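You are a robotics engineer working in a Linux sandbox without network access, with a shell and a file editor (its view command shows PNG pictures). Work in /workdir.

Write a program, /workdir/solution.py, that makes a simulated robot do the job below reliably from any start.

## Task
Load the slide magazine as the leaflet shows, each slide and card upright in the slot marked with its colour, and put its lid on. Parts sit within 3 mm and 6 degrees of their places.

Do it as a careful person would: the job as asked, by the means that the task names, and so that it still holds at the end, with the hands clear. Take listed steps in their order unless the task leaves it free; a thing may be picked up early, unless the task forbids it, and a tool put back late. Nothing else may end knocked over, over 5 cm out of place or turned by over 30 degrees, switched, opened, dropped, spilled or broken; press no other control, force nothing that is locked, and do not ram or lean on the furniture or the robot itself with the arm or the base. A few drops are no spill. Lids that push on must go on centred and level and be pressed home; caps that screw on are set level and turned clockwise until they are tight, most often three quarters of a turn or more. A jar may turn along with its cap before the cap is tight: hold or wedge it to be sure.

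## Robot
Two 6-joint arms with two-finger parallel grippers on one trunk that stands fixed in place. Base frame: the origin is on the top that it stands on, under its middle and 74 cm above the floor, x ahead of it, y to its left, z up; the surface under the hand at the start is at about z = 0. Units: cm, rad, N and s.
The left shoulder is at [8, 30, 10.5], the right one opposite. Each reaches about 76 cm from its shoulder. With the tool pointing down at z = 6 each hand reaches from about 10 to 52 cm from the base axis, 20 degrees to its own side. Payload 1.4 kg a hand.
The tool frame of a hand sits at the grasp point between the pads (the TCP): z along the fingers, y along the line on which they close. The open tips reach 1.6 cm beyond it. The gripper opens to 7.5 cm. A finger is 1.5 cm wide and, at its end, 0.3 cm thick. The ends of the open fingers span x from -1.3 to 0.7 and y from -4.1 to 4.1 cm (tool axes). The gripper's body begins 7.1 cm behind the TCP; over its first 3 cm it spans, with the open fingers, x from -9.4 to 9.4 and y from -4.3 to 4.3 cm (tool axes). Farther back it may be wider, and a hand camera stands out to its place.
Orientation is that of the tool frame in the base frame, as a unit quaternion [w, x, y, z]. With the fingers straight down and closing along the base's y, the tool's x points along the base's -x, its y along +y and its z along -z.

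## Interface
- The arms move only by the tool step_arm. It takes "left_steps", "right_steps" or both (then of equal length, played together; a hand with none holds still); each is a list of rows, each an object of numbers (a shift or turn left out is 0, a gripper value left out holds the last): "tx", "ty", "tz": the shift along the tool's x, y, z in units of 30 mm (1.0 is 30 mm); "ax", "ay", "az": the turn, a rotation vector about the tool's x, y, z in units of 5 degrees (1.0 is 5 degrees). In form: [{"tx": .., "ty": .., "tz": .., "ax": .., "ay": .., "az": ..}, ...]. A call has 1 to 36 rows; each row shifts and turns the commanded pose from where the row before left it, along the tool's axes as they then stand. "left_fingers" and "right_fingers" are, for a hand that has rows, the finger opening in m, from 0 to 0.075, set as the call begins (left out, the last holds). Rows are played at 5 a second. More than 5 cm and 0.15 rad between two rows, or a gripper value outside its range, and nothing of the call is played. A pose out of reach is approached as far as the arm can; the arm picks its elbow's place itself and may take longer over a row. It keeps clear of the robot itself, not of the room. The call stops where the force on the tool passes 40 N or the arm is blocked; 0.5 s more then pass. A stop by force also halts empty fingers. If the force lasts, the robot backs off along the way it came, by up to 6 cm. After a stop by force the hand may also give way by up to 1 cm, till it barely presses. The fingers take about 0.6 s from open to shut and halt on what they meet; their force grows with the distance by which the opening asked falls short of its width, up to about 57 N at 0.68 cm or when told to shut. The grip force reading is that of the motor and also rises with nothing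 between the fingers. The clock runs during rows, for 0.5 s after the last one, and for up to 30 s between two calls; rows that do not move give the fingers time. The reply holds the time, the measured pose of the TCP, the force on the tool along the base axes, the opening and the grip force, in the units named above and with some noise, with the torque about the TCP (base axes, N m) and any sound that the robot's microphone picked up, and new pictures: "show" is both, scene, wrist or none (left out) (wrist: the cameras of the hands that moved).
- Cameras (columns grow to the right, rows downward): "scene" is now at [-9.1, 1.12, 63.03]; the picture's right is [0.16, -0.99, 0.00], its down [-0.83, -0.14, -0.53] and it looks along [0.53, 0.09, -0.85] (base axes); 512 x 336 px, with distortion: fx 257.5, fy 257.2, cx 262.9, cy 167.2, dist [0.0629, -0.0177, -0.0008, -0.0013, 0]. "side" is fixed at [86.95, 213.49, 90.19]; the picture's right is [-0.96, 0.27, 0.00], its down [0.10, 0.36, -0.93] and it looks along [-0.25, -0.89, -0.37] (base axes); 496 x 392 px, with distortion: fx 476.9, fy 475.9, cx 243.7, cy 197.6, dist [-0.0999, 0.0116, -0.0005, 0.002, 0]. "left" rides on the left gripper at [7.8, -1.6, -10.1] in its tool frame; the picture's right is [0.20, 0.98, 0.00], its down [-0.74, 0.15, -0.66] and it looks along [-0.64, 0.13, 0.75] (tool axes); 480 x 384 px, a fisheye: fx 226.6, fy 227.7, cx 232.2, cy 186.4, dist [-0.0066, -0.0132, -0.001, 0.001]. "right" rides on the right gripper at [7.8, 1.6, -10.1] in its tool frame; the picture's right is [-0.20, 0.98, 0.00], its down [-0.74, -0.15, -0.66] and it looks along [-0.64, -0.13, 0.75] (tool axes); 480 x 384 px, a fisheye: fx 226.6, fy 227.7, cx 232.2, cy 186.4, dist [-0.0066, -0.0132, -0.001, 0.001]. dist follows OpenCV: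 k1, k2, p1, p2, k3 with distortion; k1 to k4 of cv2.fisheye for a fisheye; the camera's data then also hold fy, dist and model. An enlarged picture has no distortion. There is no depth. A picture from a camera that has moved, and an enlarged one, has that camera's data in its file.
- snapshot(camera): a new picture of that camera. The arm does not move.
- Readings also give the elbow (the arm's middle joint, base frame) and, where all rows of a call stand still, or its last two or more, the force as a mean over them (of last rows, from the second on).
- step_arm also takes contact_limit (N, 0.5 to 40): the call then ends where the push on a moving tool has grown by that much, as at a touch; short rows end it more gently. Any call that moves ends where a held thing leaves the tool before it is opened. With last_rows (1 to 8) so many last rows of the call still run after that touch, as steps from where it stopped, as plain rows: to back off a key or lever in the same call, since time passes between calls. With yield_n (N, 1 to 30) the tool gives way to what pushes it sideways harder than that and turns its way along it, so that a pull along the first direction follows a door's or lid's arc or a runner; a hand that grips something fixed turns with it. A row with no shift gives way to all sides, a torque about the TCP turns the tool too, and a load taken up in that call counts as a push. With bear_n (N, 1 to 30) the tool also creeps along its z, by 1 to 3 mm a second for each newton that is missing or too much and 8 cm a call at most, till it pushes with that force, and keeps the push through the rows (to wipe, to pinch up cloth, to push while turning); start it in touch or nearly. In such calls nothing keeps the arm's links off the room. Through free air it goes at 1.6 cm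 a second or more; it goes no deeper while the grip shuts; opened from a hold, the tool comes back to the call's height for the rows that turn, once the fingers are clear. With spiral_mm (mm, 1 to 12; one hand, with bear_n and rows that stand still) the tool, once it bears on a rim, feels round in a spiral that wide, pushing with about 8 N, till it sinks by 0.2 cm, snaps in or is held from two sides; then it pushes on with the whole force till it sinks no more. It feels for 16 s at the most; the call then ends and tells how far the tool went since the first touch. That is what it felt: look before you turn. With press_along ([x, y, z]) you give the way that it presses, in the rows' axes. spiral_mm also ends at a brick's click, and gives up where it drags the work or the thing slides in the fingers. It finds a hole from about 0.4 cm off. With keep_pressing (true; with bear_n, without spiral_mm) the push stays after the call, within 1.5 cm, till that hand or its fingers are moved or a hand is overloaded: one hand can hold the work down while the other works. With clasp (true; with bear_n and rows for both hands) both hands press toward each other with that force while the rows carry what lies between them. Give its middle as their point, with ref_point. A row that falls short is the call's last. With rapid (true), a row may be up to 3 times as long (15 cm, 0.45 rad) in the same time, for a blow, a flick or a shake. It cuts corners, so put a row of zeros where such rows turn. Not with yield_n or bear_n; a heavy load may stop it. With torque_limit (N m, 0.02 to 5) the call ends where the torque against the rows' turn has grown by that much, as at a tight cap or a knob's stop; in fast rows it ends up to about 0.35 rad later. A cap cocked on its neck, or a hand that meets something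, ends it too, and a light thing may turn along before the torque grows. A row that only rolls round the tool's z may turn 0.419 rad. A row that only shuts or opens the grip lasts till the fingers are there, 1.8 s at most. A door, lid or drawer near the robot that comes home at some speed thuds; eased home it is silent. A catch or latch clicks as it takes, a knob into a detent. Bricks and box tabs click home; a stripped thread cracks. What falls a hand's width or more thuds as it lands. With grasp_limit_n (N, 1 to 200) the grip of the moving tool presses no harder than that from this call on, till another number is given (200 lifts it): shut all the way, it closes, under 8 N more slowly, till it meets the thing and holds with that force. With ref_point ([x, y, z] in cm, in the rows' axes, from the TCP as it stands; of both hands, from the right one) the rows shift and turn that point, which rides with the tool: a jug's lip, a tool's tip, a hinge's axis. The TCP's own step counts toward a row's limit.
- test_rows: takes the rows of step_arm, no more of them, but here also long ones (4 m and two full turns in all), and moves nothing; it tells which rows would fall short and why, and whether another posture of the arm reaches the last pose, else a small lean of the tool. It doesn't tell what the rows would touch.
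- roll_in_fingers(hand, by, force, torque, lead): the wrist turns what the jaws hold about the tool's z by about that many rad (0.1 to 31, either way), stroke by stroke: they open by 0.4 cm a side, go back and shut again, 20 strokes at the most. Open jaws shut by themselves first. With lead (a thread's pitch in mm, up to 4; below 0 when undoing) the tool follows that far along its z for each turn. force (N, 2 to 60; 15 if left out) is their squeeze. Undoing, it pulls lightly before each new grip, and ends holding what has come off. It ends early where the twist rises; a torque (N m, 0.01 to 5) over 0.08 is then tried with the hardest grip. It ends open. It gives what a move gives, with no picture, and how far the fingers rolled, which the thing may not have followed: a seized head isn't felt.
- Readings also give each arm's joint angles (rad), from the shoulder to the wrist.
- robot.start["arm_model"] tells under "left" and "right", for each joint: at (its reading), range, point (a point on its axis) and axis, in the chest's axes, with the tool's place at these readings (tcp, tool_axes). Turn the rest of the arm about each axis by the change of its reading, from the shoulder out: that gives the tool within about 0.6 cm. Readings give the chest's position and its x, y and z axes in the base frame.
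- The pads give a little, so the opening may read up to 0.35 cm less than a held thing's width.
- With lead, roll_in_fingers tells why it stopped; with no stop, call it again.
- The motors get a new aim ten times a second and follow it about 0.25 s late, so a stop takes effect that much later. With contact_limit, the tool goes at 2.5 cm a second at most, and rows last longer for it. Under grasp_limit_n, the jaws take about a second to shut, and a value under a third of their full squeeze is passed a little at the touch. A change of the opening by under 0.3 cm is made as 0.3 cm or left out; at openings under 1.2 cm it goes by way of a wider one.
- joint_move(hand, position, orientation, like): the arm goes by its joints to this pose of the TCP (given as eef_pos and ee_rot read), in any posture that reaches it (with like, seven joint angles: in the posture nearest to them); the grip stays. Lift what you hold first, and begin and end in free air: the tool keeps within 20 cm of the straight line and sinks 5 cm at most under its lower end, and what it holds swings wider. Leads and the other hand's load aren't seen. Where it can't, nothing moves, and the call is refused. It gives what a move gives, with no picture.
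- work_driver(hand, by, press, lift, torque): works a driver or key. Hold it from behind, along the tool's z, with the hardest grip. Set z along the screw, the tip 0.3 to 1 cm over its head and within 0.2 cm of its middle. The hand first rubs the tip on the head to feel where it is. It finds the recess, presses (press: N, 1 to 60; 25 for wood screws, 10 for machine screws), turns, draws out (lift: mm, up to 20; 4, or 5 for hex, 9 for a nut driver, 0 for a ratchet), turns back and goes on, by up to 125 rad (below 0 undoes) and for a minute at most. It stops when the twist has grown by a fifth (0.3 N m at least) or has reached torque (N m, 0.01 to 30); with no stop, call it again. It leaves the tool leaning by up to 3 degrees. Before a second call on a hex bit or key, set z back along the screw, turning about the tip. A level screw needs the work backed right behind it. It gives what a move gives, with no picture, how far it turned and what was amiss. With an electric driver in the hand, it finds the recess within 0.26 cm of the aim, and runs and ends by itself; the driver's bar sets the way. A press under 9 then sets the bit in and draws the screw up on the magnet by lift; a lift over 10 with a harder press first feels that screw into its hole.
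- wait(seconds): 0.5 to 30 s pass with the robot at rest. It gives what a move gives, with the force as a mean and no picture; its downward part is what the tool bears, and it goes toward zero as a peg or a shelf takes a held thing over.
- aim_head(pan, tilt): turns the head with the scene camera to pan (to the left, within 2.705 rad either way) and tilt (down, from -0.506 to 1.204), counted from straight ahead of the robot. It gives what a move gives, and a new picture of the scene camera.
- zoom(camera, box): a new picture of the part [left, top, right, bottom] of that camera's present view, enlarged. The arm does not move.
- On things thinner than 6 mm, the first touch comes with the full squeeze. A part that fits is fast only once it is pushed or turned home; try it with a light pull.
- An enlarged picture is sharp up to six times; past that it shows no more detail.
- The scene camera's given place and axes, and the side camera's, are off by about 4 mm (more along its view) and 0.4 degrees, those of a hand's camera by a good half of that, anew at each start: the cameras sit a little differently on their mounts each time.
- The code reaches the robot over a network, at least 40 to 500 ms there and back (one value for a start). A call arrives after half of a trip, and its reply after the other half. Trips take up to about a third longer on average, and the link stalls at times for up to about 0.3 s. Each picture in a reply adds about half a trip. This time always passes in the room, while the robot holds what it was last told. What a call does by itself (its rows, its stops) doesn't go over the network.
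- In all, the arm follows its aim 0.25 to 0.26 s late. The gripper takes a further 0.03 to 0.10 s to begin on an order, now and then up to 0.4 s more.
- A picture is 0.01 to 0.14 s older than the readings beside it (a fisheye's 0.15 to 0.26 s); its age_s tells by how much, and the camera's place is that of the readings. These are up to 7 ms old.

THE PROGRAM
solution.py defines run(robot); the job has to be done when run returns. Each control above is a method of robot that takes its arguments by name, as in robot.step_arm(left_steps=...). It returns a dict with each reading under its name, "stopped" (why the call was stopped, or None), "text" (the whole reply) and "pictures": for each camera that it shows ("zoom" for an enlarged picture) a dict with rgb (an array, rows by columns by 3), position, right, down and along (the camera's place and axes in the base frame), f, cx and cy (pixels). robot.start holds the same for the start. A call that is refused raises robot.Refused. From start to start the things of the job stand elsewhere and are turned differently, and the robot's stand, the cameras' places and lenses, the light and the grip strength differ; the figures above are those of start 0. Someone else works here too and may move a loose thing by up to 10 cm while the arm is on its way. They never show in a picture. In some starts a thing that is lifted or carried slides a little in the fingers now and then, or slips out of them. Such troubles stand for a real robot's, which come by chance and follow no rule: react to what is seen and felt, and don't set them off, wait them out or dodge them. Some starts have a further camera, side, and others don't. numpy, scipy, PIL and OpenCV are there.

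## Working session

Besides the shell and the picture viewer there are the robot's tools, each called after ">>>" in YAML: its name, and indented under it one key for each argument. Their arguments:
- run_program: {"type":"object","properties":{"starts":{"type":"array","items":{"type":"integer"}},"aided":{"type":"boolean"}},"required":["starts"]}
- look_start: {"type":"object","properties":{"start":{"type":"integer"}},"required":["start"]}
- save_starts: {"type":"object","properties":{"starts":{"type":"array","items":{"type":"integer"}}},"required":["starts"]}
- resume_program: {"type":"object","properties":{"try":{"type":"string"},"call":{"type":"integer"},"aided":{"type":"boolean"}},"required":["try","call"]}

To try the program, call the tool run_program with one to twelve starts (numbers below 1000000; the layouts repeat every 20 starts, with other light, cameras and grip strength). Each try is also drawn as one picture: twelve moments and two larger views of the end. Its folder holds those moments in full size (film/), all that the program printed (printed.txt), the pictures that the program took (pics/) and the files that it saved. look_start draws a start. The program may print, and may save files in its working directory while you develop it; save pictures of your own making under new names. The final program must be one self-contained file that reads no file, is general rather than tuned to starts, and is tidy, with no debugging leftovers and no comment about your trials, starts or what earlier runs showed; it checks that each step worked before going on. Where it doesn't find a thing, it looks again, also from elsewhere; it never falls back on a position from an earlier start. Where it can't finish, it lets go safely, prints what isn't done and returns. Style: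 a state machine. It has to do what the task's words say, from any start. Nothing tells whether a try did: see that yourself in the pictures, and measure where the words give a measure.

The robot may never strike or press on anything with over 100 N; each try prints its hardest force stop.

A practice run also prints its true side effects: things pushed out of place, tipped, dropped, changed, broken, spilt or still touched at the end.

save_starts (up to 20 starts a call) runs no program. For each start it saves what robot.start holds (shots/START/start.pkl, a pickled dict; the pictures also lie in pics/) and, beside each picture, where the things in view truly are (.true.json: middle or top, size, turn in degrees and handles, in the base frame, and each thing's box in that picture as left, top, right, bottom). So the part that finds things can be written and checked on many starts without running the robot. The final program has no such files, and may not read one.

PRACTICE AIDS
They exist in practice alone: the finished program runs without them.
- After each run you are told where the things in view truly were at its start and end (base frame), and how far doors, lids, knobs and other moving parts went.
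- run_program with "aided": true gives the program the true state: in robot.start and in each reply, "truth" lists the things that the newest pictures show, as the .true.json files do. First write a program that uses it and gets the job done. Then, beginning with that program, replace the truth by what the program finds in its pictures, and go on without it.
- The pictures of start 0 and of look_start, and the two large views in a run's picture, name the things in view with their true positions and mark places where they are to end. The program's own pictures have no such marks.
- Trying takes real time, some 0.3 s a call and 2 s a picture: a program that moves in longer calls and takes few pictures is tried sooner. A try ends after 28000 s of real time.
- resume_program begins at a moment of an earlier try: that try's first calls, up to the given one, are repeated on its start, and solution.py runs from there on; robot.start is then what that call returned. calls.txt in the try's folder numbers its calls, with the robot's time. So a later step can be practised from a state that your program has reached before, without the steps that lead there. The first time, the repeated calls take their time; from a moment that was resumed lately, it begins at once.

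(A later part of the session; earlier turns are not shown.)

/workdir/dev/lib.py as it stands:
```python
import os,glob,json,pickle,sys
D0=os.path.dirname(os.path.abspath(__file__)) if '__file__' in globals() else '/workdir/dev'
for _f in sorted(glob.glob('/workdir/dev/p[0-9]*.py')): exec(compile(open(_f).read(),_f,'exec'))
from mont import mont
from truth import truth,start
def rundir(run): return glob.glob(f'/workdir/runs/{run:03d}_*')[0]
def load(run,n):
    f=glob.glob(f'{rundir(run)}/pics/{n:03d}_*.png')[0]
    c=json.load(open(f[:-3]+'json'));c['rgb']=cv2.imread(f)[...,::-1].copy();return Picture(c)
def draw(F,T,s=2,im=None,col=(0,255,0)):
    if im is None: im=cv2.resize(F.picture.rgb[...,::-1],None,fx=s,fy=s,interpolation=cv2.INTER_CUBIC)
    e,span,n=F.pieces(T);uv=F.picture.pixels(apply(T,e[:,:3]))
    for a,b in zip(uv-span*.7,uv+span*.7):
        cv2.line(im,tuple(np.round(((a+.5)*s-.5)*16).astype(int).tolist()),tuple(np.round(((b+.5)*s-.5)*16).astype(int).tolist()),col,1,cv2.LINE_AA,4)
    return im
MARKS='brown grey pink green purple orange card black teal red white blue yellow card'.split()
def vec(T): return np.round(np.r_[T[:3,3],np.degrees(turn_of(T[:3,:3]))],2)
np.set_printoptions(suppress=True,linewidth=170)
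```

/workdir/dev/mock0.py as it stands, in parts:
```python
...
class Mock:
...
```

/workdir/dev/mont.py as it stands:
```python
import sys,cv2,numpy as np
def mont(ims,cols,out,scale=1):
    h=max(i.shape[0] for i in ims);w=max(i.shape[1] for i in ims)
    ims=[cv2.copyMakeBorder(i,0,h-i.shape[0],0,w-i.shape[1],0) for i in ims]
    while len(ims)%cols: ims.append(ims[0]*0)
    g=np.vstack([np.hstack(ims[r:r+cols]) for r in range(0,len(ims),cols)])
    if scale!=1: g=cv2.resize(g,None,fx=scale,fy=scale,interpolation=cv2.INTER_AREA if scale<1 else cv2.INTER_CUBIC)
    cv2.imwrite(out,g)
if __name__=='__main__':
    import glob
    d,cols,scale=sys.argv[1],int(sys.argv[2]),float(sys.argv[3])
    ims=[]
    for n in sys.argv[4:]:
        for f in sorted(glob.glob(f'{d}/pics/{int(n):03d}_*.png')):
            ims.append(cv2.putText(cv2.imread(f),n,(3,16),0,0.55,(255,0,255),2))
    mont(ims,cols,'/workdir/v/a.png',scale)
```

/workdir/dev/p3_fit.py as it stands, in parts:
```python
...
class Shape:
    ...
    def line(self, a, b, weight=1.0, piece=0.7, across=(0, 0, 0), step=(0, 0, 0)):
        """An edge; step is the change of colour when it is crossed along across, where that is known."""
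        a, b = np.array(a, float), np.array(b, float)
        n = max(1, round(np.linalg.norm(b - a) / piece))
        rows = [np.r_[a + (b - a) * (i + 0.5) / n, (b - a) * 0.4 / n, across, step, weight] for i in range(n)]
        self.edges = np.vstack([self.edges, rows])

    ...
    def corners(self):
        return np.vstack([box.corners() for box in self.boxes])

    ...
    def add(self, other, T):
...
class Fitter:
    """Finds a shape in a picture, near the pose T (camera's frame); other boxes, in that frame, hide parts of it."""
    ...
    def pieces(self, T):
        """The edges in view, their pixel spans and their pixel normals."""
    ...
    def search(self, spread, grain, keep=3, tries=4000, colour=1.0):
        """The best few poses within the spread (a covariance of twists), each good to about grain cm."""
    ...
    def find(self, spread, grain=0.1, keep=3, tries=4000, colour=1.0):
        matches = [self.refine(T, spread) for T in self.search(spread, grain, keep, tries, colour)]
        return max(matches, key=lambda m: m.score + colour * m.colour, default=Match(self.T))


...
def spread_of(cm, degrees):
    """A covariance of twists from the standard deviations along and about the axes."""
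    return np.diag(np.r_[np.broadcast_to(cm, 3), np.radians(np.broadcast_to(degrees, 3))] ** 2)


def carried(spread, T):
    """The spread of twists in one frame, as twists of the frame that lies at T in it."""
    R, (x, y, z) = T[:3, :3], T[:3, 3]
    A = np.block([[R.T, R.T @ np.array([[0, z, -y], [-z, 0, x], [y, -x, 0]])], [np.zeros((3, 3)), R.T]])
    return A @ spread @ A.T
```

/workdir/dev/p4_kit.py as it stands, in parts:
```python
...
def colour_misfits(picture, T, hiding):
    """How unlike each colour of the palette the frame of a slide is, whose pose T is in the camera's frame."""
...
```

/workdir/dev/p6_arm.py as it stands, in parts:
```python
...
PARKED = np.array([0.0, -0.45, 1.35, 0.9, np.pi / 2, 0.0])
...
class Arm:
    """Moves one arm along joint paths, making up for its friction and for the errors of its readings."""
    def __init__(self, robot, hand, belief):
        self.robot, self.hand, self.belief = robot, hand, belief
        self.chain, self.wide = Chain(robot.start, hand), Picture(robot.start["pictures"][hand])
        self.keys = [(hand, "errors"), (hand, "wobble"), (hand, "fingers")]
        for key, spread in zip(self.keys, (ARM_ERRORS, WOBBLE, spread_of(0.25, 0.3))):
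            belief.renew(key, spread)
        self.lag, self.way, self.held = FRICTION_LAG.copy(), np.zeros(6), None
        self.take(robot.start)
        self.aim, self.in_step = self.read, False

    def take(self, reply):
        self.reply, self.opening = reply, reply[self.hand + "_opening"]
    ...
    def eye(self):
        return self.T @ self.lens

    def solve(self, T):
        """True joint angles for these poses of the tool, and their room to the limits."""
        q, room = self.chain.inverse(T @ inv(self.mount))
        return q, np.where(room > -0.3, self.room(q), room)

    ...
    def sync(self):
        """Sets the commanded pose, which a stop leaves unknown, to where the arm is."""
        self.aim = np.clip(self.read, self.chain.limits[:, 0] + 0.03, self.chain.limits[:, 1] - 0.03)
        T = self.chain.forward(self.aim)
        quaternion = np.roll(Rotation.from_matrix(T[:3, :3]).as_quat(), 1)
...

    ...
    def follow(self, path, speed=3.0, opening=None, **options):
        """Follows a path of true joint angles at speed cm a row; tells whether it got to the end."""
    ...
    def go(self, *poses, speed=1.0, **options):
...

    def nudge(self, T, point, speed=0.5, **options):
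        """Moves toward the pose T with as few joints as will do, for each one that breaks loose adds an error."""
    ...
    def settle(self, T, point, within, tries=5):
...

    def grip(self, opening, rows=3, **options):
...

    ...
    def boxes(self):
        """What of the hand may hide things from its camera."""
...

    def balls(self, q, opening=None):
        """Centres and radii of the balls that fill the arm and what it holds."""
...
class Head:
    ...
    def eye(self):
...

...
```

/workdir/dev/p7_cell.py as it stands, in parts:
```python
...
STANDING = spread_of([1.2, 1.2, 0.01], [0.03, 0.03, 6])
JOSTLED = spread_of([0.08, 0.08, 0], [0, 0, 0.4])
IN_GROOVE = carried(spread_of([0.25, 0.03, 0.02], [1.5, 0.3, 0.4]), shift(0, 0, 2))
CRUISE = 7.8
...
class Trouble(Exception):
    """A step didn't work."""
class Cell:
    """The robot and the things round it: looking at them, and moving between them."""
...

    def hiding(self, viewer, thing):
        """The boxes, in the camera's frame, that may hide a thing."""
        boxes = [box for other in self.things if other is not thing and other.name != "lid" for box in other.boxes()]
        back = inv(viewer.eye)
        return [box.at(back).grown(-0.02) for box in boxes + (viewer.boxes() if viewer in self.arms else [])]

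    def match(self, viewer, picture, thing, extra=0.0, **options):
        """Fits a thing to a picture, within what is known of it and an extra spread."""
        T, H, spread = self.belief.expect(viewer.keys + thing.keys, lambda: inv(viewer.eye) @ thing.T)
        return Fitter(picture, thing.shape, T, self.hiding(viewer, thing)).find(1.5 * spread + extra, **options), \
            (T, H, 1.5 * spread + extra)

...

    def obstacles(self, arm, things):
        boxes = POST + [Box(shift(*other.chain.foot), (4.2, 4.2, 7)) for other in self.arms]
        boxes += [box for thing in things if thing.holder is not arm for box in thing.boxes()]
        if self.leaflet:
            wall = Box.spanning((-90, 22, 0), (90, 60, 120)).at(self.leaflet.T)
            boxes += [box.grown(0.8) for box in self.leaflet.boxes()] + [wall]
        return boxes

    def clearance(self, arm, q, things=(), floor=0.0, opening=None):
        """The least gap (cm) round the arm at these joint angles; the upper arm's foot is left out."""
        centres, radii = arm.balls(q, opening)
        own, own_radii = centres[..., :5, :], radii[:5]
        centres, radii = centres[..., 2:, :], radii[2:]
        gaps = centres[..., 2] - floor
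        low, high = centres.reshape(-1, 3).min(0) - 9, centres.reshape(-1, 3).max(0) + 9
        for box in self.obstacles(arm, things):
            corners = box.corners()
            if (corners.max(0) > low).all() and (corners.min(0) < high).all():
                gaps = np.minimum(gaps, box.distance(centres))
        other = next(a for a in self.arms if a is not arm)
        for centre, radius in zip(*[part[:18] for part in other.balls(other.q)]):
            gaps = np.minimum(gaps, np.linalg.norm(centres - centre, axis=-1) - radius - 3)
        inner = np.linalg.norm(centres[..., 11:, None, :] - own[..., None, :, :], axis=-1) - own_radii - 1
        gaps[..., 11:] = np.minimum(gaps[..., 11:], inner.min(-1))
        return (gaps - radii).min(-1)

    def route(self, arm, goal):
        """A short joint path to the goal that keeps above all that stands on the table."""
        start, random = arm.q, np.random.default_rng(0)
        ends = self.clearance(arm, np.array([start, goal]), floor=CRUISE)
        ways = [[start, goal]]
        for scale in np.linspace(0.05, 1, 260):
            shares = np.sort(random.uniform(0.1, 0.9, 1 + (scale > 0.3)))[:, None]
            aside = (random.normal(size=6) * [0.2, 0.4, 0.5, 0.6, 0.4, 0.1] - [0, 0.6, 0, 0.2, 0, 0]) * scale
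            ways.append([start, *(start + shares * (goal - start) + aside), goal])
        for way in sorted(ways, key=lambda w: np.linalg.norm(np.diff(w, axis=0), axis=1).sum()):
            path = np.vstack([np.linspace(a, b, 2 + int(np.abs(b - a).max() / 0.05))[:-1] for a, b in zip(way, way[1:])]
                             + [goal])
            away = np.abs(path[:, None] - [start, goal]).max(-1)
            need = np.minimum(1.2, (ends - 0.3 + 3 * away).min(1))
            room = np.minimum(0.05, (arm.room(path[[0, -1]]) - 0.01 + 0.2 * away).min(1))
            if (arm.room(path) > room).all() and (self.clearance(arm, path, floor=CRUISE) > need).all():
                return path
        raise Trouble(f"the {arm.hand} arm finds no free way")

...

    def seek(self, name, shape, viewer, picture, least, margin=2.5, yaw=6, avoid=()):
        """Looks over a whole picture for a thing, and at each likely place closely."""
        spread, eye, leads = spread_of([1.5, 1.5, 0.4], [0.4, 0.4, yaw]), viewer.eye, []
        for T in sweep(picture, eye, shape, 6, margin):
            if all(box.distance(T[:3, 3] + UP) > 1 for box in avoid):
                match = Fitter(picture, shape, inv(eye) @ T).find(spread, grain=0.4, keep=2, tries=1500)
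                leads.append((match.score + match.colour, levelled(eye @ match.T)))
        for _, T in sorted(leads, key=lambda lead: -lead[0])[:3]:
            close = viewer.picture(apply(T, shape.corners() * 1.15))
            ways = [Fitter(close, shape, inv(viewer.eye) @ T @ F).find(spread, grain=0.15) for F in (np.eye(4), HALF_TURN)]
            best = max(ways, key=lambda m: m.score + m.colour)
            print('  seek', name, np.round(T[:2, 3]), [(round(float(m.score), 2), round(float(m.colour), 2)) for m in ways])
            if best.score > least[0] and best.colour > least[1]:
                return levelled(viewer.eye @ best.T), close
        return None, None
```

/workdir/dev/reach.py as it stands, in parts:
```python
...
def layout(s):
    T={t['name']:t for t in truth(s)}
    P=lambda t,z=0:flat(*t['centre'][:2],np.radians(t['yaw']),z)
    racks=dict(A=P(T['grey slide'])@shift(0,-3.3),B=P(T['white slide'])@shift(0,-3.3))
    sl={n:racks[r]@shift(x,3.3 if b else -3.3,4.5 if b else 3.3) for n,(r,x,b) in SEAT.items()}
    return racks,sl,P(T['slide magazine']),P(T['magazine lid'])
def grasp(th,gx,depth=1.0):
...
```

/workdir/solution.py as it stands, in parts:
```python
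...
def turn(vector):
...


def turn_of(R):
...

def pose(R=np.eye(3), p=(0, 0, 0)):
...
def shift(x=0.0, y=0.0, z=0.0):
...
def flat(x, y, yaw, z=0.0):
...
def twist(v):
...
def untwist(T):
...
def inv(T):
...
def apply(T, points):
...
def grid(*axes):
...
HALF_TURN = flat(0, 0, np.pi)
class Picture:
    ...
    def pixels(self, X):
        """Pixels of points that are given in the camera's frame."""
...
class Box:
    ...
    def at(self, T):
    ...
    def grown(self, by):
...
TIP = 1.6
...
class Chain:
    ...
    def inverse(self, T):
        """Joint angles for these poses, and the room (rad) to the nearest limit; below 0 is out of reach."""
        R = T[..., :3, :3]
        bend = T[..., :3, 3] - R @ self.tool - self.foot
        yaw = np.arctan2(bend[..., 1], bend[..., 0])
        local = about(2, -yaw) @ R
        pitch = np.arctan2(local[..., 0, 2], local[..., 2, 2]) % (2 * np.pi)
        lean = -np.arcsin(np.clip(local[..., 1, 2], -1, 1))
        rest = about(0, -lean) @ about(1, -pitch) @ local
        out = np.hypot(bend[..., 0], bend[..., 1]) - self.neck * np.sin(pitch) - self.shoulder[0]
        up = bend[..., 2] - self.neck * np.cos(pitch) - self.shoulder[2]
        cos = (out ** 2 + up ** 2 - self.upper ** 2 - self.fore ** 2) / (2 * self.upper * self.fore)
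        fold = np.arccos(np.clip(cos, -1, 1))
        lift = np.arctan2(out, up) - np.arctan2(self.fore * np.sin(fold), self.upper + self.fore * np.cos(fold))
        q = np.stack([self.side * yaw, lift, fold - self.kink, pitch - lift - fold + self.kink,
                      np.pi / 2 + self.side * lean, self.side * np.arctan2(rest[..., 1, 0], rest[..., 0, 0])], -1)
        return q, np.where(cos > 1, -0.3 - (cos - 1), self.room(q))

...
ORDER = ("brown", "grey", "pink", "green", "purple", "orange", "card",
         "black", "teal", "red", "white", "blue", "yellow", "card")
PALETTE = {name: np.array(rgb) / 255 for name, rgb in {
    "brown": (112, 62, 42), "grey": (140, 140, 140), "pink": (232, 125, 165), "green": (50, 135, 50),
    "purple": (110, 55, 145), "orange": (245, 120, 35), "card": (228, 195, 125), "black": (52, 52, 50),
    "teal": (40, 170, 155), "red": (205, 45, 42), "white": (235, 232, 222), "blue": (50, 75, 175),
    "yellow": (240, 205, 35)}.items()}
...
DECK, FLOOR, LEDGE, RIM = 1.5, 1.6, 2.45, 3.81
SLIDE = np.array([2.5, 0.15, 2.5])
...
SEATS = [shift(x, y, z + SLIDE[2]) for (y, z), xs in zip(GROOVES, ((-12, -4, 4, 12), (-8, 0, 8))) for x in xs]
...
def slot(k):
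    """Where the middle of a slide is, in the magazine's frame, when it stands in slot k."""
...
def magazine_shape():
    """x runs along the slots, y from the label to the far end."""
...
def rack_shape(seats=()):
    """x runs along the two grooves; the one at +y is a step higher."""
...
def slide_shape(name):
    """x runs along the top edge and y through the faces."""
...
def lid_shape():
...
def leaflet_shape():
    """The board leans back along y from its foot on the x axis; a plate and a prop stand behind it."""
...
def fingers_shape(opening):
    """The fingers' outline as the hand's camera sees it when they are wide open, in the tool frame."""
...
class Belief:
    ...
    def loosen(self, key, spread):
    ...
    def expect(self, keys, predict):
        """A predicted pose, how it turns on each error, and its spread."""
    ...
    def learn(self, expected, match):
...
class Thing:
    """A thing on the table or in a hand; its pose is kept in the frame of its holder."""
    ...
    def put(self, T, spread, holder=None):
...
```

```bash
cd /workdir/dev; python3 - <<'EOF'
import re
s=open('p7_cell.py').read()
a=s.index('    def match(self');b=s.index('    def obstacles')
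s=s[:a]+'''    def match(self, viewer, picture, thing, doubt=0.0):
        """Fits a thing to a picture, within what is known of it and a further spread."""
        T, H, spread = self.belief.expect(viewer.keys + thing.keys, lambda: inv(viewer.eye) @ thing.T)
        return Fitter(picture, thing.shape, T, self.hiding(viewer, thing)).find(spread + doubt), (T, H, spread + doubt)

    def see(self, viewer, picture, thing, least, doubt=None):
        """Learns from a picture where a thing is, which may have moved within doubt; tells whether it was there."""
        match, expected = self.match(viewer, picture, thing)
        if doubt is not None and match.score < least + 0.3:
            moved, wider = self.match(viewer, picture, thing, doubt)
            if moved.score > max(least, match.score + 0.08):
                self.belief.loosen(thing, doubt)
                match, expected = moved, wider
        if match.score > least:
            self.belief.learn(expected, match)
        return match.score > least

'''+s[b:]
s=s.replace('''    def clearance(self, arm, q, things=(), floor=0.0, opening=None):
        """The least gap (cm) round the arm at these joint angles; the upper arm's foot is left out."""
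        centres, radii = arm.balls(q, opening)''','''    def clearance(self, arm, q, things=(), floor=0.0, opening=None, alone=False):
        """The least gap (cm) round the arm at these joint angles; the upper arm's foot is left out."""
        centres, radii = arm.balls(q, opening)''')
s=s.replace('''        other = next(a for a in self.arms if a is not arm)
        for centre, radius in zip(*[part[:18] for part in other.balls(other.q)]):''','''        other = self.other(arm)
        for centre, radius in zip(*[part[:18] for part in other.balls(other.parked if alone else other.q)]):''')
s=s.replace('''    def hiding(self''','''    def other(self, arm):
        return self.arms[1 - self.arms.index(arm)]

    def hiding(self''')
a=s.index('    def route(self');b=s.index('    def seek')
s=s[:a]+'''    def route(self, arm, goal, opening):
        """A short joint path to the goal that keeps above all that stands on the table."""
        start, random = arm.q, np.random.default_rng(0)
        checks = [(dict(floor=CRUISE, opening=opening), 3), (dict(things=self.things, opening=opening), 6)]
        ends = [self.clearance(arm, np.array([start, goal]), **check) for check, _ in checks]
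        ways = [[start, goal]]
        for scale in np.linspace(0.05, 1, 260):
            shares = np.sort(random.uniform(0.1, 0.9, 1 + (scale > 0.3)))[:, None]
            aside = (random.normal(size=6) * [0.2, 0.4, 0.5, 0.6, 0.4, 0.1] - [0, 0.6, 0, 0.2, 0, 0]) * scale
            ways.append([start, *(start + shares * (goal - start) + aside), goal])
        for way in sorted(ways, key=lambda w: np.linalg.norm(np.diff(w, axis=0), axis=1).sum()):
            path = np.vstack([np.linspace(a, b, 2 + int(np.abs(b - a).max() / 0.05))[:-1] for a, b in zip(way, way[1:])]
                             + [goal])
            away = np.abs(path[:, None] - [start, goal]).max(-1)
            room = np.minimum(0.05, (arm.room(path[[0, -1]]) - 0.01 + 0.2 * away).min(1))
            if (arm.room(path) > room).all() and all(
                    (self.clearance(arm, path, **check) > np.minimum(1.2, (end - 0.3 + rise * away).min(1))).all()
                    for (check, rise), end in zip(checks, ends)):
                return path
        raise Trouble(f"the {arm.hand} arm finds no free way")

    def travel(self, arm, goal, opening=None):
        if not arm.in_step:
            arm.sync()
        if not arm.follow(self.route(arm, goal, opening), opening=opening):
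            raise Trouble(f"the {arm.hand} arm was stopped on its way")

    def park(self, arm):
        if np.abs(arm.parked - arm.q).max() > 0.2:
            self.travel(arm, arm.parked)

'''+s[b:]
s=s.replace("            print('  seek', name, np.round(T[:2, 3]), [(round(float(m.score), 2), round(float(m.colour), 2)) for m in ways])\n","")
s=s.replace("def seek(self, name, shape, viewer, picture, least,","def seek(self, shape, viewer, picture, least=(0.45, 0.4),")
open('p7_cell.py','w').write(s)

s=open('p6_arm.py').read()
s=s.replace('''        self.aim, self.in_step = self.read, False

    def take''','''        self.aim, self.in_step, self.parked = self.read, False, PARKED

    def find_fingers(self):
        """Learns from the first picture how the camera sits on the hand."""
        expected = self.belief.expect(self.keys, lambda: inv(self.lens))
        match = Fitter(self.wide, fingers_shape(self.opening), expected[0]).find(expected[2])
        if match.score > 0.5:
            self.belief.learn(expected, match)

    def take''')
open('p6_arm.py','w').write(s)
s=open('p3_fit.py').read()
s=s.replace("self.search(spread, grain, keep, tries, colour)]","self.search(1.5 * spread, grain, keep, tries, colour)]")
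open('p3_fit.py','w').write(s)
EOF
cat > p8_plan.py <<'EOF'

# ---------------------------------------------------------------- grips and plans

class Grip:
    """A way to hold a part: the fingertips reach down to the level low, tilted about the line they close on."""

    def __init__(self, yaw, tilt, along, low, width, cost):
        R = turn([0, tilt, 0]) @ np.diag([1.0, -1, -1])
        self.T = flat(0, 0, yaw) @ pose(R, (along, 0, low + 0.65 * abs(np.sin(tilt))) - R @ (0.08, 0, TIP))
        self.width, self.opening, self.cost = width, min(7.5, width + 2.1), cost + (tilt - 0.2) ** 2

    def spread(self, cm, degrees):
        """The spread of a held part's pose that goes with this spread between the pads."""
        return carried(spread_of(cm, degrees), inv(self.T @ shift(0, 0, 1)))


TILTS = np.radians(np.arange(-30, 66, 5))
FACE_GRIPS = [Grip(yaw, tilt, along, 1.4, 0.3, 0.3 * along) for yaw in (0, np.pi) for tilt in TILTS for along in (0, 1.5)]


class Plan:
    """An arm takes a part by a grip, to a seat that is given in the frame of a base."""

    def __init__(self, arm, part, grip, base, seat):
        self.arm, self.part, self.grip, self.base, self.seat = arm, part, grip, base, seat

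    def taking(self, height=0.0):
        return shift(0, 0, height) @ self.part.T @ self.grip.T

    def placing(self, height=0.0, aside=0.0):
        held = inv(self.part.local) if self.part.holder is self.arm else self.grip.T
        return self.base.T @ shift(0, aside, height) @ self.seat @ held
EOF
cat > p9_job.py <<'EOF'

# ---------------------------------------------------------------- the job

HOVER, ENTRY, RELEASE = 2.6, 1.7, 0.9
IN_SLOT = carried(spread_of([0.06, 0.03, 0.03], [1.2, 0.5, 0.5]), shift(0, 0, 1.6))
ASKEW = spread_of([0.4, 0.3, 0.6], [4, 10, 4])


class Job(Cell):
    """Each state does one step, checks it, and returns the next state."""

    def __init__(self, robot):
        super().__init__(robot)
        self.magazine, self.lid, self.racks, self.slides, self.plan, self.tuned = None, None, [], [], None, []

    def run(self):
        state = self.survey
        while state:
            state = state()

    def survey(self):
        for arm in self.arms:
            arm.find_fingers()
            self.park(arm)
        wide, taken = self.head.picture(), []

        def find(name, shape, **options):
            T, close = self.seek(shape, self.head, wide, avoid=[thing.boxes()[0] for thing in taken], **options)
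            if T is None:
                raise Trouble(f"the {name} isn't in sight")
            taken.append(Thing(self.belief, name, shape, T, STANDING))
            return taken[-1], close

        self.leaflet = find("leaflet", leaflet_shape(), margin=0)[0]
        self.magazine = find("magazine", magazine_shape())[0]
        misfits, seats = [], []
        for _ in range(2):
            rack, close = find("rack", rack_shape(SEATS))
            T = inv(self.head.eye) @ rack.T
            for seat in SEATS:
                hiding = [box.at(T).grown(-0.03) for box in rack.shape.boxes]
                misfits.append(colour_misfits(close, T @ seat, hiding))
                seats.append((rack, seat))
            rack.shape = rack_shape()
            self.racks.append(rack)
        self.lid = find("lid", lid_shape(), yaw=25)[0]
        self.things = taken[1:]
        costs = np.array(misfits)[:, [list(PALETTE).index(name) for name in ORDER]]
        for name, i in zip(ORDER, linear_sum_assignment(costs.T)[1]):
            self.slides.append(self.add(name, slide_shape(name), seats[i][1], IN_GROOVE, seats[i][0]))
        return self.choose

    def effort(self, arm, poses, heights, things, opening):
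        """How hard it is for the arm to be at each of these poses, and to rise from it by these heights."""
        q, room = arm.solve(np.array([shift(0, 0, height) @ poses for height in heights]))
        gap = np.full(room.shape, -1.0)
        gap[room > 0] = self.clearance(arm, q[room > 0], things, opening=opening, alone=True) if (room > 0).any() else 0
        cost = 0.05 / np.maximum(room, 0.01) + 0.3 / np.maximum(gap + 0.2, 0.01)
        bad = (room < 0.07) | (gap < 0.2)
        return np.where(bad[:-1].any(0), np.inf, cost[:-1].max(0)) + 2 * bad[-1]

    def plans(self, part, grips, base, seat):
        """The ways to take a part to a seat, with their costs."""
        others = [thing for thing in self.things if thing is not part]
        held, found = np.array([grip.T for grip in grips]), []
        for arm in self.arms:
            taking = self.effort(arm, part.T @ held, (0, 3.3, self.rise(part.T)), others, grips[0].opening)
            for flip in (np.eye(4), HALF_TURN):
                T = base.T @ seat @ flip
                costs = taking + self.effort(arm, T @ held, (RELEASE + 0.6, HOVER + 1, self.rise(T)), others, grips[0].width)
                costs += [grip.cost for grip in grips]
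                found.append((costs.min() + 0.5 * (arm not in self.tuned), Plan(arm, part, grips[costs.argmin()], base, seat @ flip)))
        return found

    @staticmethod
    def rise(T):
        return CRUISE + 0.5 + SLIDE[2] - T[2, 3]

    def choose(self):
        todo = [k for k, slide in enumerate(self.slides) if slide.holder is not self.magazine]
        if not todo:
            return None
        cost, self.plan = min(self.plans(self.slides[todo[0]], FACE_GRIPS, self.magazine, slot(todo[0])), key=lambda p: p[0])
        if cost == np.inf:
            raise Trouble("out of reach")
        self.park(self.other(self.plan.arm))
        return self.approach if self.plan.arm in self.tuned else self.tune

    def highest(self, arm, T, least, most):
        """The pose T raised by most, or by as much as the arm can reach."""
        heights = np.arange(most, least, -0.5)
        room = arm.solve(np.array([shift(0, 0, height) @ T for height in heights]))[1]
        return shift(0, 0, heights[room > 0.07].max(initial=least)) @ T

    def see_magazine(self, arm):
        self.belief.loosen(self.magazine, JOSTLED)
        picture = arm.picture(apply(self.magazine.T, grid([-5.2, 5.2], [-7, 7], [DECK])))
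        return self.see(arm, picture, self.magazine, 0.45, STANDING)

    def see_held(self):
        plan = self.plan
        picture = plan.arm.picture(apply(plan.part.T, plan.part.shape.boxes[0].grown(0.9).corners()))
        return self.see(plan.arm, picture, plan.part, 0.4, plan.grip.spread([0.4, 0, 0.4], [0, 8, 0]))

    def tune(self):
        """Learns the errors of an arm's readings from views of the magazine."""
        arm = self.plan.arm
        for height, aside in ((7.5, -3), (6, 2)):
            self.travel(arm, arm.solve(self.highest(arm, self.plan.placing(0, aside), 4, height))[0], self.plan.grip.opening)
            if not self.see_magazine(arm):
                raise Trouble("the magazine isn't in sight")
        self.tuned.append(arm)
        return self.choose

    def approach(self):
        plan, arm, part = self.plan, self.plan.arm, self.plan.part
        self.travel(arm, arm.solve(plan.taking(3.3))[0], plan.grip.opening)
        self.belief.loosen(part.holder, JOSTLED)
        picture = arm.picture(apply(part.T, grid([-7, 7], [-6, 6], [-2.5, 2.5])))
        if not self.see(arm, picture, part.holder, 0.35, STANDING):
            raise Trouble("the rack isn't in sight")
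        self.see(arm, picture, part, 0.3)
        return self.grasp

    def grasp(self):
        plan, arm, part = self.plan, self.plan.arm, self.plan.part
        arm.go(plan.taking(1.6), plan.taking())
        picture = arm.picture(apply(part.T, grid([-4, 4], [-3, 3], [-2.5, 2.5])))
        self.see(arm, picture, part.holder, 0.35)
        self.see(arm, picture, part, 0.3)
        arm.settle(plan.taking(), (0, 0, TIP), 0.15, 3)
        arm.grip(0, 6, grasp_limit_n=30)
        if abs(arm.opening - plan.grip.width + 0.1) > 0.17:
            raise Trouble("the grasp missed")
        off = untwist(inv(arm.T @ shift(0, 0, 1)) @ plan.taking() @ shift(0, 0, 1)) * [1, 0, 1, 0, 1, 0]
        local = shift(0, 0, 1) @ twist(off) @ shift(0, 0, -1) @ inv(plan.grip.T)
        part.put(local, plan.grip.spread([0.1, 0.01, 0.08], [0.3, 0.8, 0.3]), arm)
        arm.held = part
        arm.go(shift(0, 0, 2) @ arm.T, self.highest(arm, arm.T, 2.5, self.rise(part.T)), speed=1.5)
        self.see_held()
        return self.carry

    def carry(self):
        plan, arm = self.plan, self.plan.arm
        self.travel(arm, arm.solve(self.highest(arm, plan.placing(0, -0.6), HOVER + 1, self.rise(plan.seat)))[0])
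        self.see_held()
        if not self.see_magazine(arm):
            raise Trouble("the magazine isn't in sight")
        return self.align

    def align(self):
        plan, arm = self.plan, self.plan.arm
        arm.go(plan.placing(HOVER + 1, -0.6), plan.placing(HOVER, 0))
        self.see_held()
        self.see_magazine(arm)
        arm.settle(plan.placing(HOVER), apply(plan.part.local, (0, 0, -SLIDE[2])), 0.1)
        return self.insert

    def insert(self):
        plan, arm = self.plan, self.plan.arm
        foot = apply(plan.part.local, (0, 0, -SLIDE[2]))
        for height in (ENTRY, RELEASE):
            arm.nudge(plan.placing(height), foot)
        self.see_held()
        self.see_magazine(arm)
        return self.release

    def release(self):
        plan, arm, part = self.plan, self.plan.arm, self.plan.part
        arm.grip(0.9)
        arm.held = None
        part.put(plan.seat, IN_SLOT, self.magazine)
        arm.go(shift(0, 0, 2.5) @ arm.T)
        self.see_magazine(arm)
        self.see(arm, arm.picture(apply(part.T, part.shape.boxes[0].grown(0.9).corners())), part, 0.3, ASKEW)
        return self.choose


def run(robot):
    Job(robot).run()
EOF
cat > devlog.py <<'EOF'


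# ---- dev logging
import pickle as _pickle, os as _os, traceback as _tb, io as _io
np.set_printoptions(suppress=True,linewidth=170)
_D=dict(n=0,clock=0,truth=None,fits=[],k=0)
def _log(*a):
    with open('log.txt','a') as f: print(f"[{_D['n']} {_D['clock']:.0f}s]",*a,file=f)
def _vec(T): return np.round(np.r_[T[:3,3],np.degrees(turn_of(T[:3,:3]))],2)
class _Rec:
    def __init__(s,robot): s._r=robot;s.start=robot.start;s.Refused=robot.Refused
    def __getattr__(s,name):
        f=getattr(s._r,name)
        def call(**kw):
            try: r=f(**kw)
            except s.Refused as e: _log('REFUSED',name,e);raise
            _D['n']+=1;_D['clock']=r.get('clock',_D['clock'])
            if r.get('truth'): _D['truth']=r['truth']
            if r.get('stopped'): _log('STOPPED',name,r['stopped'])
            t=[l for l in (r.get('text') or '').split('\n') if 'sound' in l or 'heard' in l]
            if t: _log('SOUND',t)
            _D['last']=r
            return r
        return call
class _P(_pickle.Pickler):
    def persistent_id(s,o):
        if isinstance(o,_Rec): return 'robot'
        if isinstance(o,type) and globals().get(o.__name__) is o and o.__module__==Job.__module__: return o.__name__
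class _U(_pickle.Unpickler):
    def persistent_load(s,k): return _D['robot'] if k=='robot' else globals()[k]
def _dump(o,f):
    def red(x): return (_new,(type(x),),x.__dict__)
    with open(f,'wb') as h: _P(h).dump(o)
def _overlay(picture,shape,hiding,Ts,label):
    im=np.ascontiguousarray(picture.rgb[...,::-1]).copy();F=Fitter(picture,shape,Ts[0],hiding)
    for T,col in zip(Ts,((0,0,255),(0,255,0))):
        e,span,n=F.pieces(T);uv=picture.pixels(apply(T,e[:,:3]))
        for a,b in zip(uv-span*.6,uv+span*.6): cv2.line(im,tuple(np.round(a*16).astype(int).tolist()),tuple(np.round(b*16).astype(int).tolist()),col,1,cv2.LINE_AA,4)
    cv2.putText(im,label,(3,16),0,.5,(255,0,255),2);return im
_match=Cell.match
def _m(self,viewer,picture,thing,doubt=0.0,**kw):
    t=time.process_time();m,ex=_match(self,viewer,picture,thing,doubt,**kw);_D['k']+=1
    w='W' if np.ndim(doubt) else ' '
    _log(f"  #{_D['k']} {w} {thing.name:8s} s={m.score:.2f} c={m.colour:.2f} n={m.count:.0f} d={_vec(inv(ex[0])@m.T)} sd={np.round(np.sqrt(np.diag(ex[2]))[:3],2)} {time.process_time()-t:.1f}s")
    _os.makedirs('fits',exist_ok=True)
    np.savez(f"fits/{_D['k']:04d}",n=_D['n'],name=thing.name,T=ex[0],S=ex[2],fit=m.T,score=m.score,eye=viewer.eye,held=thing.holder is viewer,
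        hide=np.array([np.r_[b.T.ravel(),b.half] for b in self.hiding(viewer,thing)]))
    return m,ex
Cell.match=_m
_nudge=Arm.nudge
def _n(self,T,point,*a,**kw):
    e=lambda:np.round(np.r_[apply(self.T,point)-apply(T,point),np.degrees(turn_of(self.T[:3,:3]@T[:3,:3].T))],2)
    b,q=e(),self.read;r=_nudge(self,T,point,*a,**kw)
    _log('    nudge',b,'->',e(),np.round((self.read-q)*1000).astype(int),self.reply.get(self.hand+'_ft_force'));return r
Arm.nudge=_n
def _state(name):
    f=getattr(Job,name)
    def g(self,*a,**kw):
        p=self.plan;info=''
        if p:
            info=f'{p.arm.hand} {p.part.name} op={p.arm.opening}'
            if name=='approach': info+=f' grip={_vec(p.grip.T)} cost={p.grip.cost:.2f} q={np.round(p.arm.solve(p.taking())[0],2)}'
            if p.part.holder is p.arm or p.part.holder is p.base: info+=f' off={_vec(inv((p.base.T if p.base else np.eye(4))@p.seat)@p.part.T)}'
        _log(name.upper(),info)
        if name=='choose' and _D.get('save',True):
            for o in [self.head.wide]+[a.wide for a in self.arms]: o.blurs={}
            for a_ in self.arms: a_.reply={k:v for k,v in a_.reply.items() if k!='pictures'}
            _os.makedirs('cp',exist_ok=True);_dump(self,f"cp/{_D['n']}.pkl")
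        if name in _HOOKS: 
            r=_HOOKS[name](self)
            if r is not None: return r or None
        return f(self,*a,**kw)
    setattr(Job,name,g)
_HOOKS={};_RESUME=None
for _s in STATES if 'STATES' in globals() else 'survey choose tune approach grasp carry align insert release recover relocate inspect search cover press finish seat_lid give_up'.split():
    if hasattr(Job,_s): _state(_s)
def run(robot):
    r=_D['robot']=_Rec(robot);t=time.process_time()
    try:
        if _RESUME:
            job=_U(open(_RESUME,'rb')).load();_D['n']=int(_RESUME.split('/')[-1][:-4]);Job.survey=lambda self:self.choose
        else: job=Job(r)
        _D['job']=job;job.run()
    except Exception: _log(_tb.format_exc());print(_tb.format_exc()[-600:])
    _log('END cpu',time.process_time()-t)
EOF
cat > b.sh <<'EOF'
#!/bin/bash
cd /workdir/dev; cat p[0-9]*.py devlog.py "$@" > ../solution.py
EOF
chmod +x b.sh
cat > mock.py <<'EOF'
import sys,os
from lib import *
import reach
from mock0 import Mock
def prepare(n,G):
    """perfect perception"""
    racks,sl,mag,lid=reach.layout(n)
    def see(self,viewer,picture,thing,least,doubt=None): return True
    G['Cell'].see=see
    G['Arm'].find_fingers=lambda s:None
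    step=Mock.step_arm
if __name__=='__main__':
    n=int(sys.argv[1]);G={'__name__':'sol'};exec(compile(open('../solution.py').read(),'solution.py','exec'),G);prepare(n,G)
    os.makedirs('/tmp/mock',exist_ok=True);os.chdir('/tmp/mock');open('log.txt','w')
    class M(Mock):
        def step_arm(s,**k):
            for h in s.C:
                if h+'_fingers' in k: s.o[h]=k[h+'_fingers']*100 or G['_D']['job'].plan.grip.width-.07
            return super().step_arm(**k)
    G['run'](M(n))
EOF
./b.sh; time python3 mock.py 8; grep -v nudge /tmp/mock/log.txt | head -40; tail -5 /tmp/mock/log.txt
```

```text
[0 0s] SURVEY 
[11 0s] CHOOSE 
[11 0s] TUNE left brown op=7.5
[15 0s] CHOOSE left brown op=2.4
[15 0s] APPROACH left brown op=2.4 grip=[  0.6    0.     3.16 175.73   0.   -38.96] cost=0.06 q=[0.05 0.45 1.5  1.01 1.97 1.13]
[17 0s] GRASP left brown op=2.4
[25 0s] CARRY left brown op=0.22999999999999998 off=[-13.79 -12.11   6.74   0.76   0.08  20.16]
[28 0s] ALIGN left brown op=0.22999999999999998 off=[-0.25 -0.54  6.72 -0.11  0.36  0.49]
[36 0s] INSERT left brown op=0.22999999999999998 off=[-0.11 -0.03  3.02  0.31  0.72 -0.81]
[40 0s] RELEASE left brown op=0.22999999999999998 off=[-0.2   0.19  0.7  -1.56  0.07  0.2 ]
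[44 0s] CHOOSE left brown op=0.9000000000000001 off=[0. 0. 0. 0. 0. 0.]
[44 0s] APPROACH left grey op=0.9000000000000001 grip=[  1.07   0.     3.05 166.3    0.   -68.88] cost=0.34 q=[-0.    0.75  1.08  0.89  2.26  0.96]
[46 0s] GRASP left grey op=2.4
[52 0s] CARRY left grey op=0.22999999999999998 off=[-27.25  -9.6    6.72  -0.11  -0.02  20.98]
[55 0s] ALIGN left grey op=0.22999999999999998 off=[-0.19 -0.93  6.89 -0.04  0.36  0.42]
[63 0s] INSERT left grey op=0.22999999999999998 off=[-0.07 -0.    2.92  0.65  0.38  0.14]
[67 0s] RELEASE left grey op=0.22999999999999998 off=[-0.03  0.01  0.84 -0.54 -0.15  1.9 ]
[71 0s] CHOOSE left grey op=0.9000000000000001 off=[0. 0. 0. 0. 0. 0.]
[71 0s] APPROACH left pink op=0.9000000000000001 grip=[  0.85   0.     3.13 171.67   0.   -54.13] cost=0.17 q=[0.09 0.71 1.08 1.11 2.14 1.14]
[73 0s] GRASP left pink op=2.4
[79 0s] CARRY left pink op=0.22999999999999998 off=[-19.81  -5.87   6.82   0.32   0.13  20.34]
[82 0s] ALIGN left pink op=0.22999999999999998 off=[-0.19 -0.67  6.88  0.36  0.25  0.34]
[86 0s] INSERT left pink op=0.22999999999999998 off=[-0.06 -0.01  2.54 -0.07  0.27  0.07]
[90 0s] RELEASE left pink op=0.22999999999999998 off=[-0.02  0.04  0.94 -0.95 -0.3   2.07]
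[94 0s] CHOOSE left pink op=0.9000000000000001 off=[0. 0. 0. 0. 0. 0.]
[94 0s] APPROACH left green op=0.9000000000000001 grip=[  0.6    0.     3.16 175.73   0.   -38.96] cost=0.06 q=[-0.11  0.59  1.3   1.01  1.93  0.95]
[96 0s] GRASP left green op=2.4
[101 0s] CARRY left green op=0.22999999999999998 off=[-21.17 -12.77   6.78   0.08   0.08  20.83]
[104 0s] ALIGN left green op=0.22999999999999998 off=[-0.22 -0.75  6.88  0.1   0.31  0.31]
[108 0s] INSERT left green op=0.22999999999999998 off=[-0.03 -0.    2.58 -0.04  0.15  0.02]
[112 0s] RELEASE left green op=0.22999999999999998 off=[-0.03  0.03  0.88 -0.78 -0.17  0.36]
[116 0s] CHOOSE left green op=0.9000000000000001 off=[0. 0. 0. 0. 0. 0.]
[116 0s] APPROACH left purple op=0.9000000000000001 grip=[ -0.6    0.     3.16   0.   155.    -0.  ] cost=0.06 q=[ 1.11  0.35  1.6   0.98  1.19 -1.05]
[118 0s] GRASP left purple op=2.4
[123 0s] CARRY left purple op=0.22999999999999998 off=[ -31.83    0.03    6.74   -0.03   -0.09 -169.66]
[126 0s] ALIGN left purple op=0.22999999999999998 off=[-0.05  0.53  6.74 -0.02 -0.19 -0.14]
[129 0s] INSERT left purple op=0.22999999999999998 off=[-0.02 -0.    2.57 -0.14  0.36  0.11]
[133 0s] RELEASE left purple op=0.22999999999999998 off=[ 0.   -0.01  1.   -0.23  0.23 -0.41]
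[137 0s] CHOOSE left purple op=0.9000000000000001 off=[0. 0. 0. 0. 0. 0.]
[137 0s] APPROACH left orange op=0.9000000000000001 grip=[  1.07   0.     3.05 166.3    0.   -68.88] cost=0.34 q=[-0.28  0.77  1.12  0.65  2.12  0.66]
[339 0s]     nudge [-0.   -0.01  0.9  -0.02  0.01 -0.01] -> [ 0.01 -0.01  0.05  0.48  1.09 -0.01] [ 0 27  0 -7  0  0] [0, 0, 0]
[340 0s]     nudge [ 0.01 -0.01  0.85  0.48  1.09 -0.01] -> [-0.   -0.01  0.   -0.02  0.   -0.01] [  0 -18  57 -60   0   0] [0, 0, 0]
[342 0s] RELEASE left card op=0.22999999999999998 off=[ 0.01  0.    0.9   0.01 -0.02 -0.01]
[346 0s] CHOOSE left card op=0.9000000000000001 off=[0. 0. 0. 0. 0. 0.]
[346 0s] END cpu 19.166804955
real	0m19.286s
user	0m19.444s
sys	0m0.256s
```

>>> run_program:
  starts: [8]
  aided: true

```text
start 8: the program ran to its end; ended at 18 s after 10 calls; force stops 0; side effects: none; picture: runs/013_start8/film.png
truly, at the start (base frame, cm): slide magazine middle [41.4, 16.8, 1.9], turned -136.0 degrees; index card middle [12.2, -6.4, 3.8], turned -126.0 degrees; yellow slide middle [21.7, 6.5, 3.3], turned -126.0 degrees; blue slide middle [17.0, 0.1, 3.3], turned -126.0 degrees; white slide middle [24.7, -0.6, 4.5], turned -126.0 degrees; red slide middle [62.1, 46.2, 4.5], turned -116.0 degrees; teal slide middle [29.4, 5.8, 4.5], turned -126.0 degrees; black slide middle [26.5, 13.0, 3.3], turned -126.0 degrees; index card middle [54.4, 45.4, 3.8], turned -116.0 degrees; orange slide middle [57.9, 52.6, 3.3], turned -116.0 degrees; purple slide middle [19.9, -7.1, 4.5], turned -126.0 degrees; green slide middle [51.0, 38.2, 3.3], turned -116.0 degrees; pink slide middle [55.2, 31.7, 4.5], turned -116.0 degrees; grey slide middle [58.6, 39.0, 4.5], turned -116.0 degrees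; brown slide middle [47.5, 31.0, 3.3], turned -116.0 degrees; magazine lid middle [36.8, -15.4, 3.6], turned -155.0 degrees
truly, at the end (base frame, cm): slide magazine middle [41.4, 16.8, 1.9], turned -136.0 degrees; index card middle [12.2, -6.4, 3.8], turned -126.0 degrees; yellow slide middle [21.7, 6.5, 3.3], turned -126.0 degrees; blue slide middle [17.0, 0.1, 3.3], turned -126.0 degrees; white slide middle [24.7, -0.6, 4.5], turned -126.0 degrees; red slide middle [62.1, 46.2, 4.5], turned -116.0 degrees; teal slide middle [29.4, 5.8, 4.5], turned -126.0 degrees; black slide middle [26.5, 13.0, 3.3], turned -126.0 degrees; index card middle [54.4, 45.4, 3.8], turned -116.0 degrees; orange slide middle [57.9, 52.6, 3.3], turned -116.0 degrees; purple slide middle [19.9, -7.1, 4.5], turned -126.0 degrees; green slide middle [51.0, 38.2, 3.3], turned -116.0 degrees; pink slide middle [55.2, 31.7, 4.5], turned -116.0 degrees; grey slide middle [58.6, 39.0, 4.5], turned -116.0 degrees; brown slide middle [47.5, 31.0, 3.3], turned -116.0 degrees; magazine lid middle [36.8, -15.4, 3.6], turned -155.0 degrees
Traceback (most recent call last):
  File "solution.py", line 1403, in run
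    _D['job']=job;job.run()
                  ~~~~~~~^^
  File "solution.py", line 1159, in run
    state = state()
  File "solution.py", line 1392, in g
    return f(self,*a,**kw)
  File "solution.py", line 1175, in survey
    self.magazine = find("magazine", magazine_shape())[0]
                    ~~~~^^^^^^^^^^^^^^^^^^^^^^^^^^^^^^
  File "solution.py", line 1170, in find
    raise Trouble(f"the {name} isn't in sight")
<run_path>.Trouble: the magazine isn't in sight
```

```bash
cd /workdir/dev; cat ../runs/013_start8/calls.txt; python3 mont.py ../runs/013_start8 3 0.7 5 6 7 8 9 10
```

```text
1 0.9 s joint_move
2 5.5 s step_arm
3 6.3 s joint_move
4 10.4 s step_arm
5 10.4 s snapshot
6 13.1 s aim_head
7 13.2 s zoom
8 15.8 s zoom
9 16.6 s zoom
10 17.8 s zoom
```

```bash
cd /workdir/dev; python3 - <<'EOF'
s=open('p7_cell.py').read()
s=s.replace("def seek(self, shape, viewer, picture, least","def seek(self, shape, viewer, picture, eye, least")
s=s.replace("spread, eye, leads = spread_of([1.5, 1.5, 0.4], [0.4, 0.4, yaw]), viewer.eye, []","spread, leads = spread_of([1.5, 1.5, 0.4], [0.4, 0.4, yaw]), []")
open('p7_cell.py','w').write(s)
s=open('p9_job.py').read()
s=s.replace("wide, taken = self.head.picture(), []","wide, eye, taken = self.head.picture(), self.head.eye, []")
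s=s.replace("self.seek(shape, self.head, wide, avoid","self.seek(shape, self.head, wide, eye, avoid")
open('p9_job.py','w').write(s)
EOF
./b.sh; python3 mock.py 8; tail -1 /tmp/mock/log.txt
```

```text
[346 0s] END cpu 18.484945215
```

>>> run_program:
  starts: [8]
  aided: true

```text
start 8: the program ran to its end; ended at 176 s after 107 calls; force stops 0; side effects: none; picture: runs/014_start8/film.png
truly, at the start (base frame, cm): slide magazine middle [41.4, 16.8, 1.9], turned -136.0 degrees; index card middle [12.2, -6.4, 3.8], turned -126.0 degrees; yellow slide middle [21.7, 6.5, 3.3], turned -126.0 degrees; blue slide middle [17.0, 0.1, 3.3], turned -126.0 degrees; white slide middle [24.7, -0.6, 4.5], turned -126.0 degrees; red slide middle [62.1, 46.2, 4.5], turned -116.0 degrees; teal slide middle [29.4, 5.8, 4.5], turned -126.0 degrees; black slide middle [26.5, 13.0, 3.3], turned -126.0 degrees; index card middle [54.4, 45.4, 3.8], turned -116.0 degrees; orange slide middle [57.9, 52.6, 3.3], turned -116.0 degrees; purple slide middle [19.9, -7.1, 4.5], turned -126.0 degrees; green slide middle [51.0, 38.2, 3.3], turned -116.0 degrees; pink slide middle [55.2, 31.7, 4.5], turned -116.0 degrees; grey slide middle [58.6, 39.0, 4.5], turned -116.0 degrees; brown slide middle [47.5, 31.0, 3.3], turned -116.0 degrees; magazine lid middle [36.8, -15.4, 3.6], turned -155.0 degrees
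truly, at the end (base frame, cm): slide magazine middle [41.4, 16.8, 1.9], turned -136.0 degrees; index card middle [12.2, -6.4, 3.8], turned -126.0 degrees; yellow slide middle [21.7, 6.5, 3.3], turned -126.0 degrees; blue slide middle [17.0, 0.1, 3.3], turned -126.0 degrees; white slide middle [24.7, -0.6, 4.5], turned -126.0 degrees; red slide middle [62.2, 46.1, 4.5], turned -115.0 degrees; teal slide middle [29.4, 5.8, 4.5], turned -126.0 degrees; black slide middle [26.5, 13.0, 3.3], turned -126.0 degrees; index card middle [54.5, 45.2, 3.8], turned -115.0 degrees; orange slide middle [57.9, 52.5, 3.3], turned -115.0 degrees; purple slide middle [19.9, -7.1, 4.5], turned -126.0 degrees; green slide middle [43.8, 14.3, 4.1], turned -136.0 degrees; pink slide middle [44.4, 13.7, 4.1], turned -136.0 degrees; grey slide middle [45.3, 13.1, 5.1], turned -148.0 degrees; brown slide middle [45.6, 12.5, 4.1], turned -136.0 degrees; magazine lid middle [36.8, -15.4, 3.6], turned -155.0 degrees
Traceback (most recent call last):
  File "solution.py", line 1403, in run
    _D['job']=job;job.run()
                  ~~~~~~~^^
  File "solution.py", line 1159, in run
    state = state()
  File "solution.py", line 1392, in g
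    return f(self,*a,**kw)
  File "solution.py", line 1261, in approach
    raise Trouble("the rack isn't in sight")
<run_path>.Trouble: the rack isn't in sight
```

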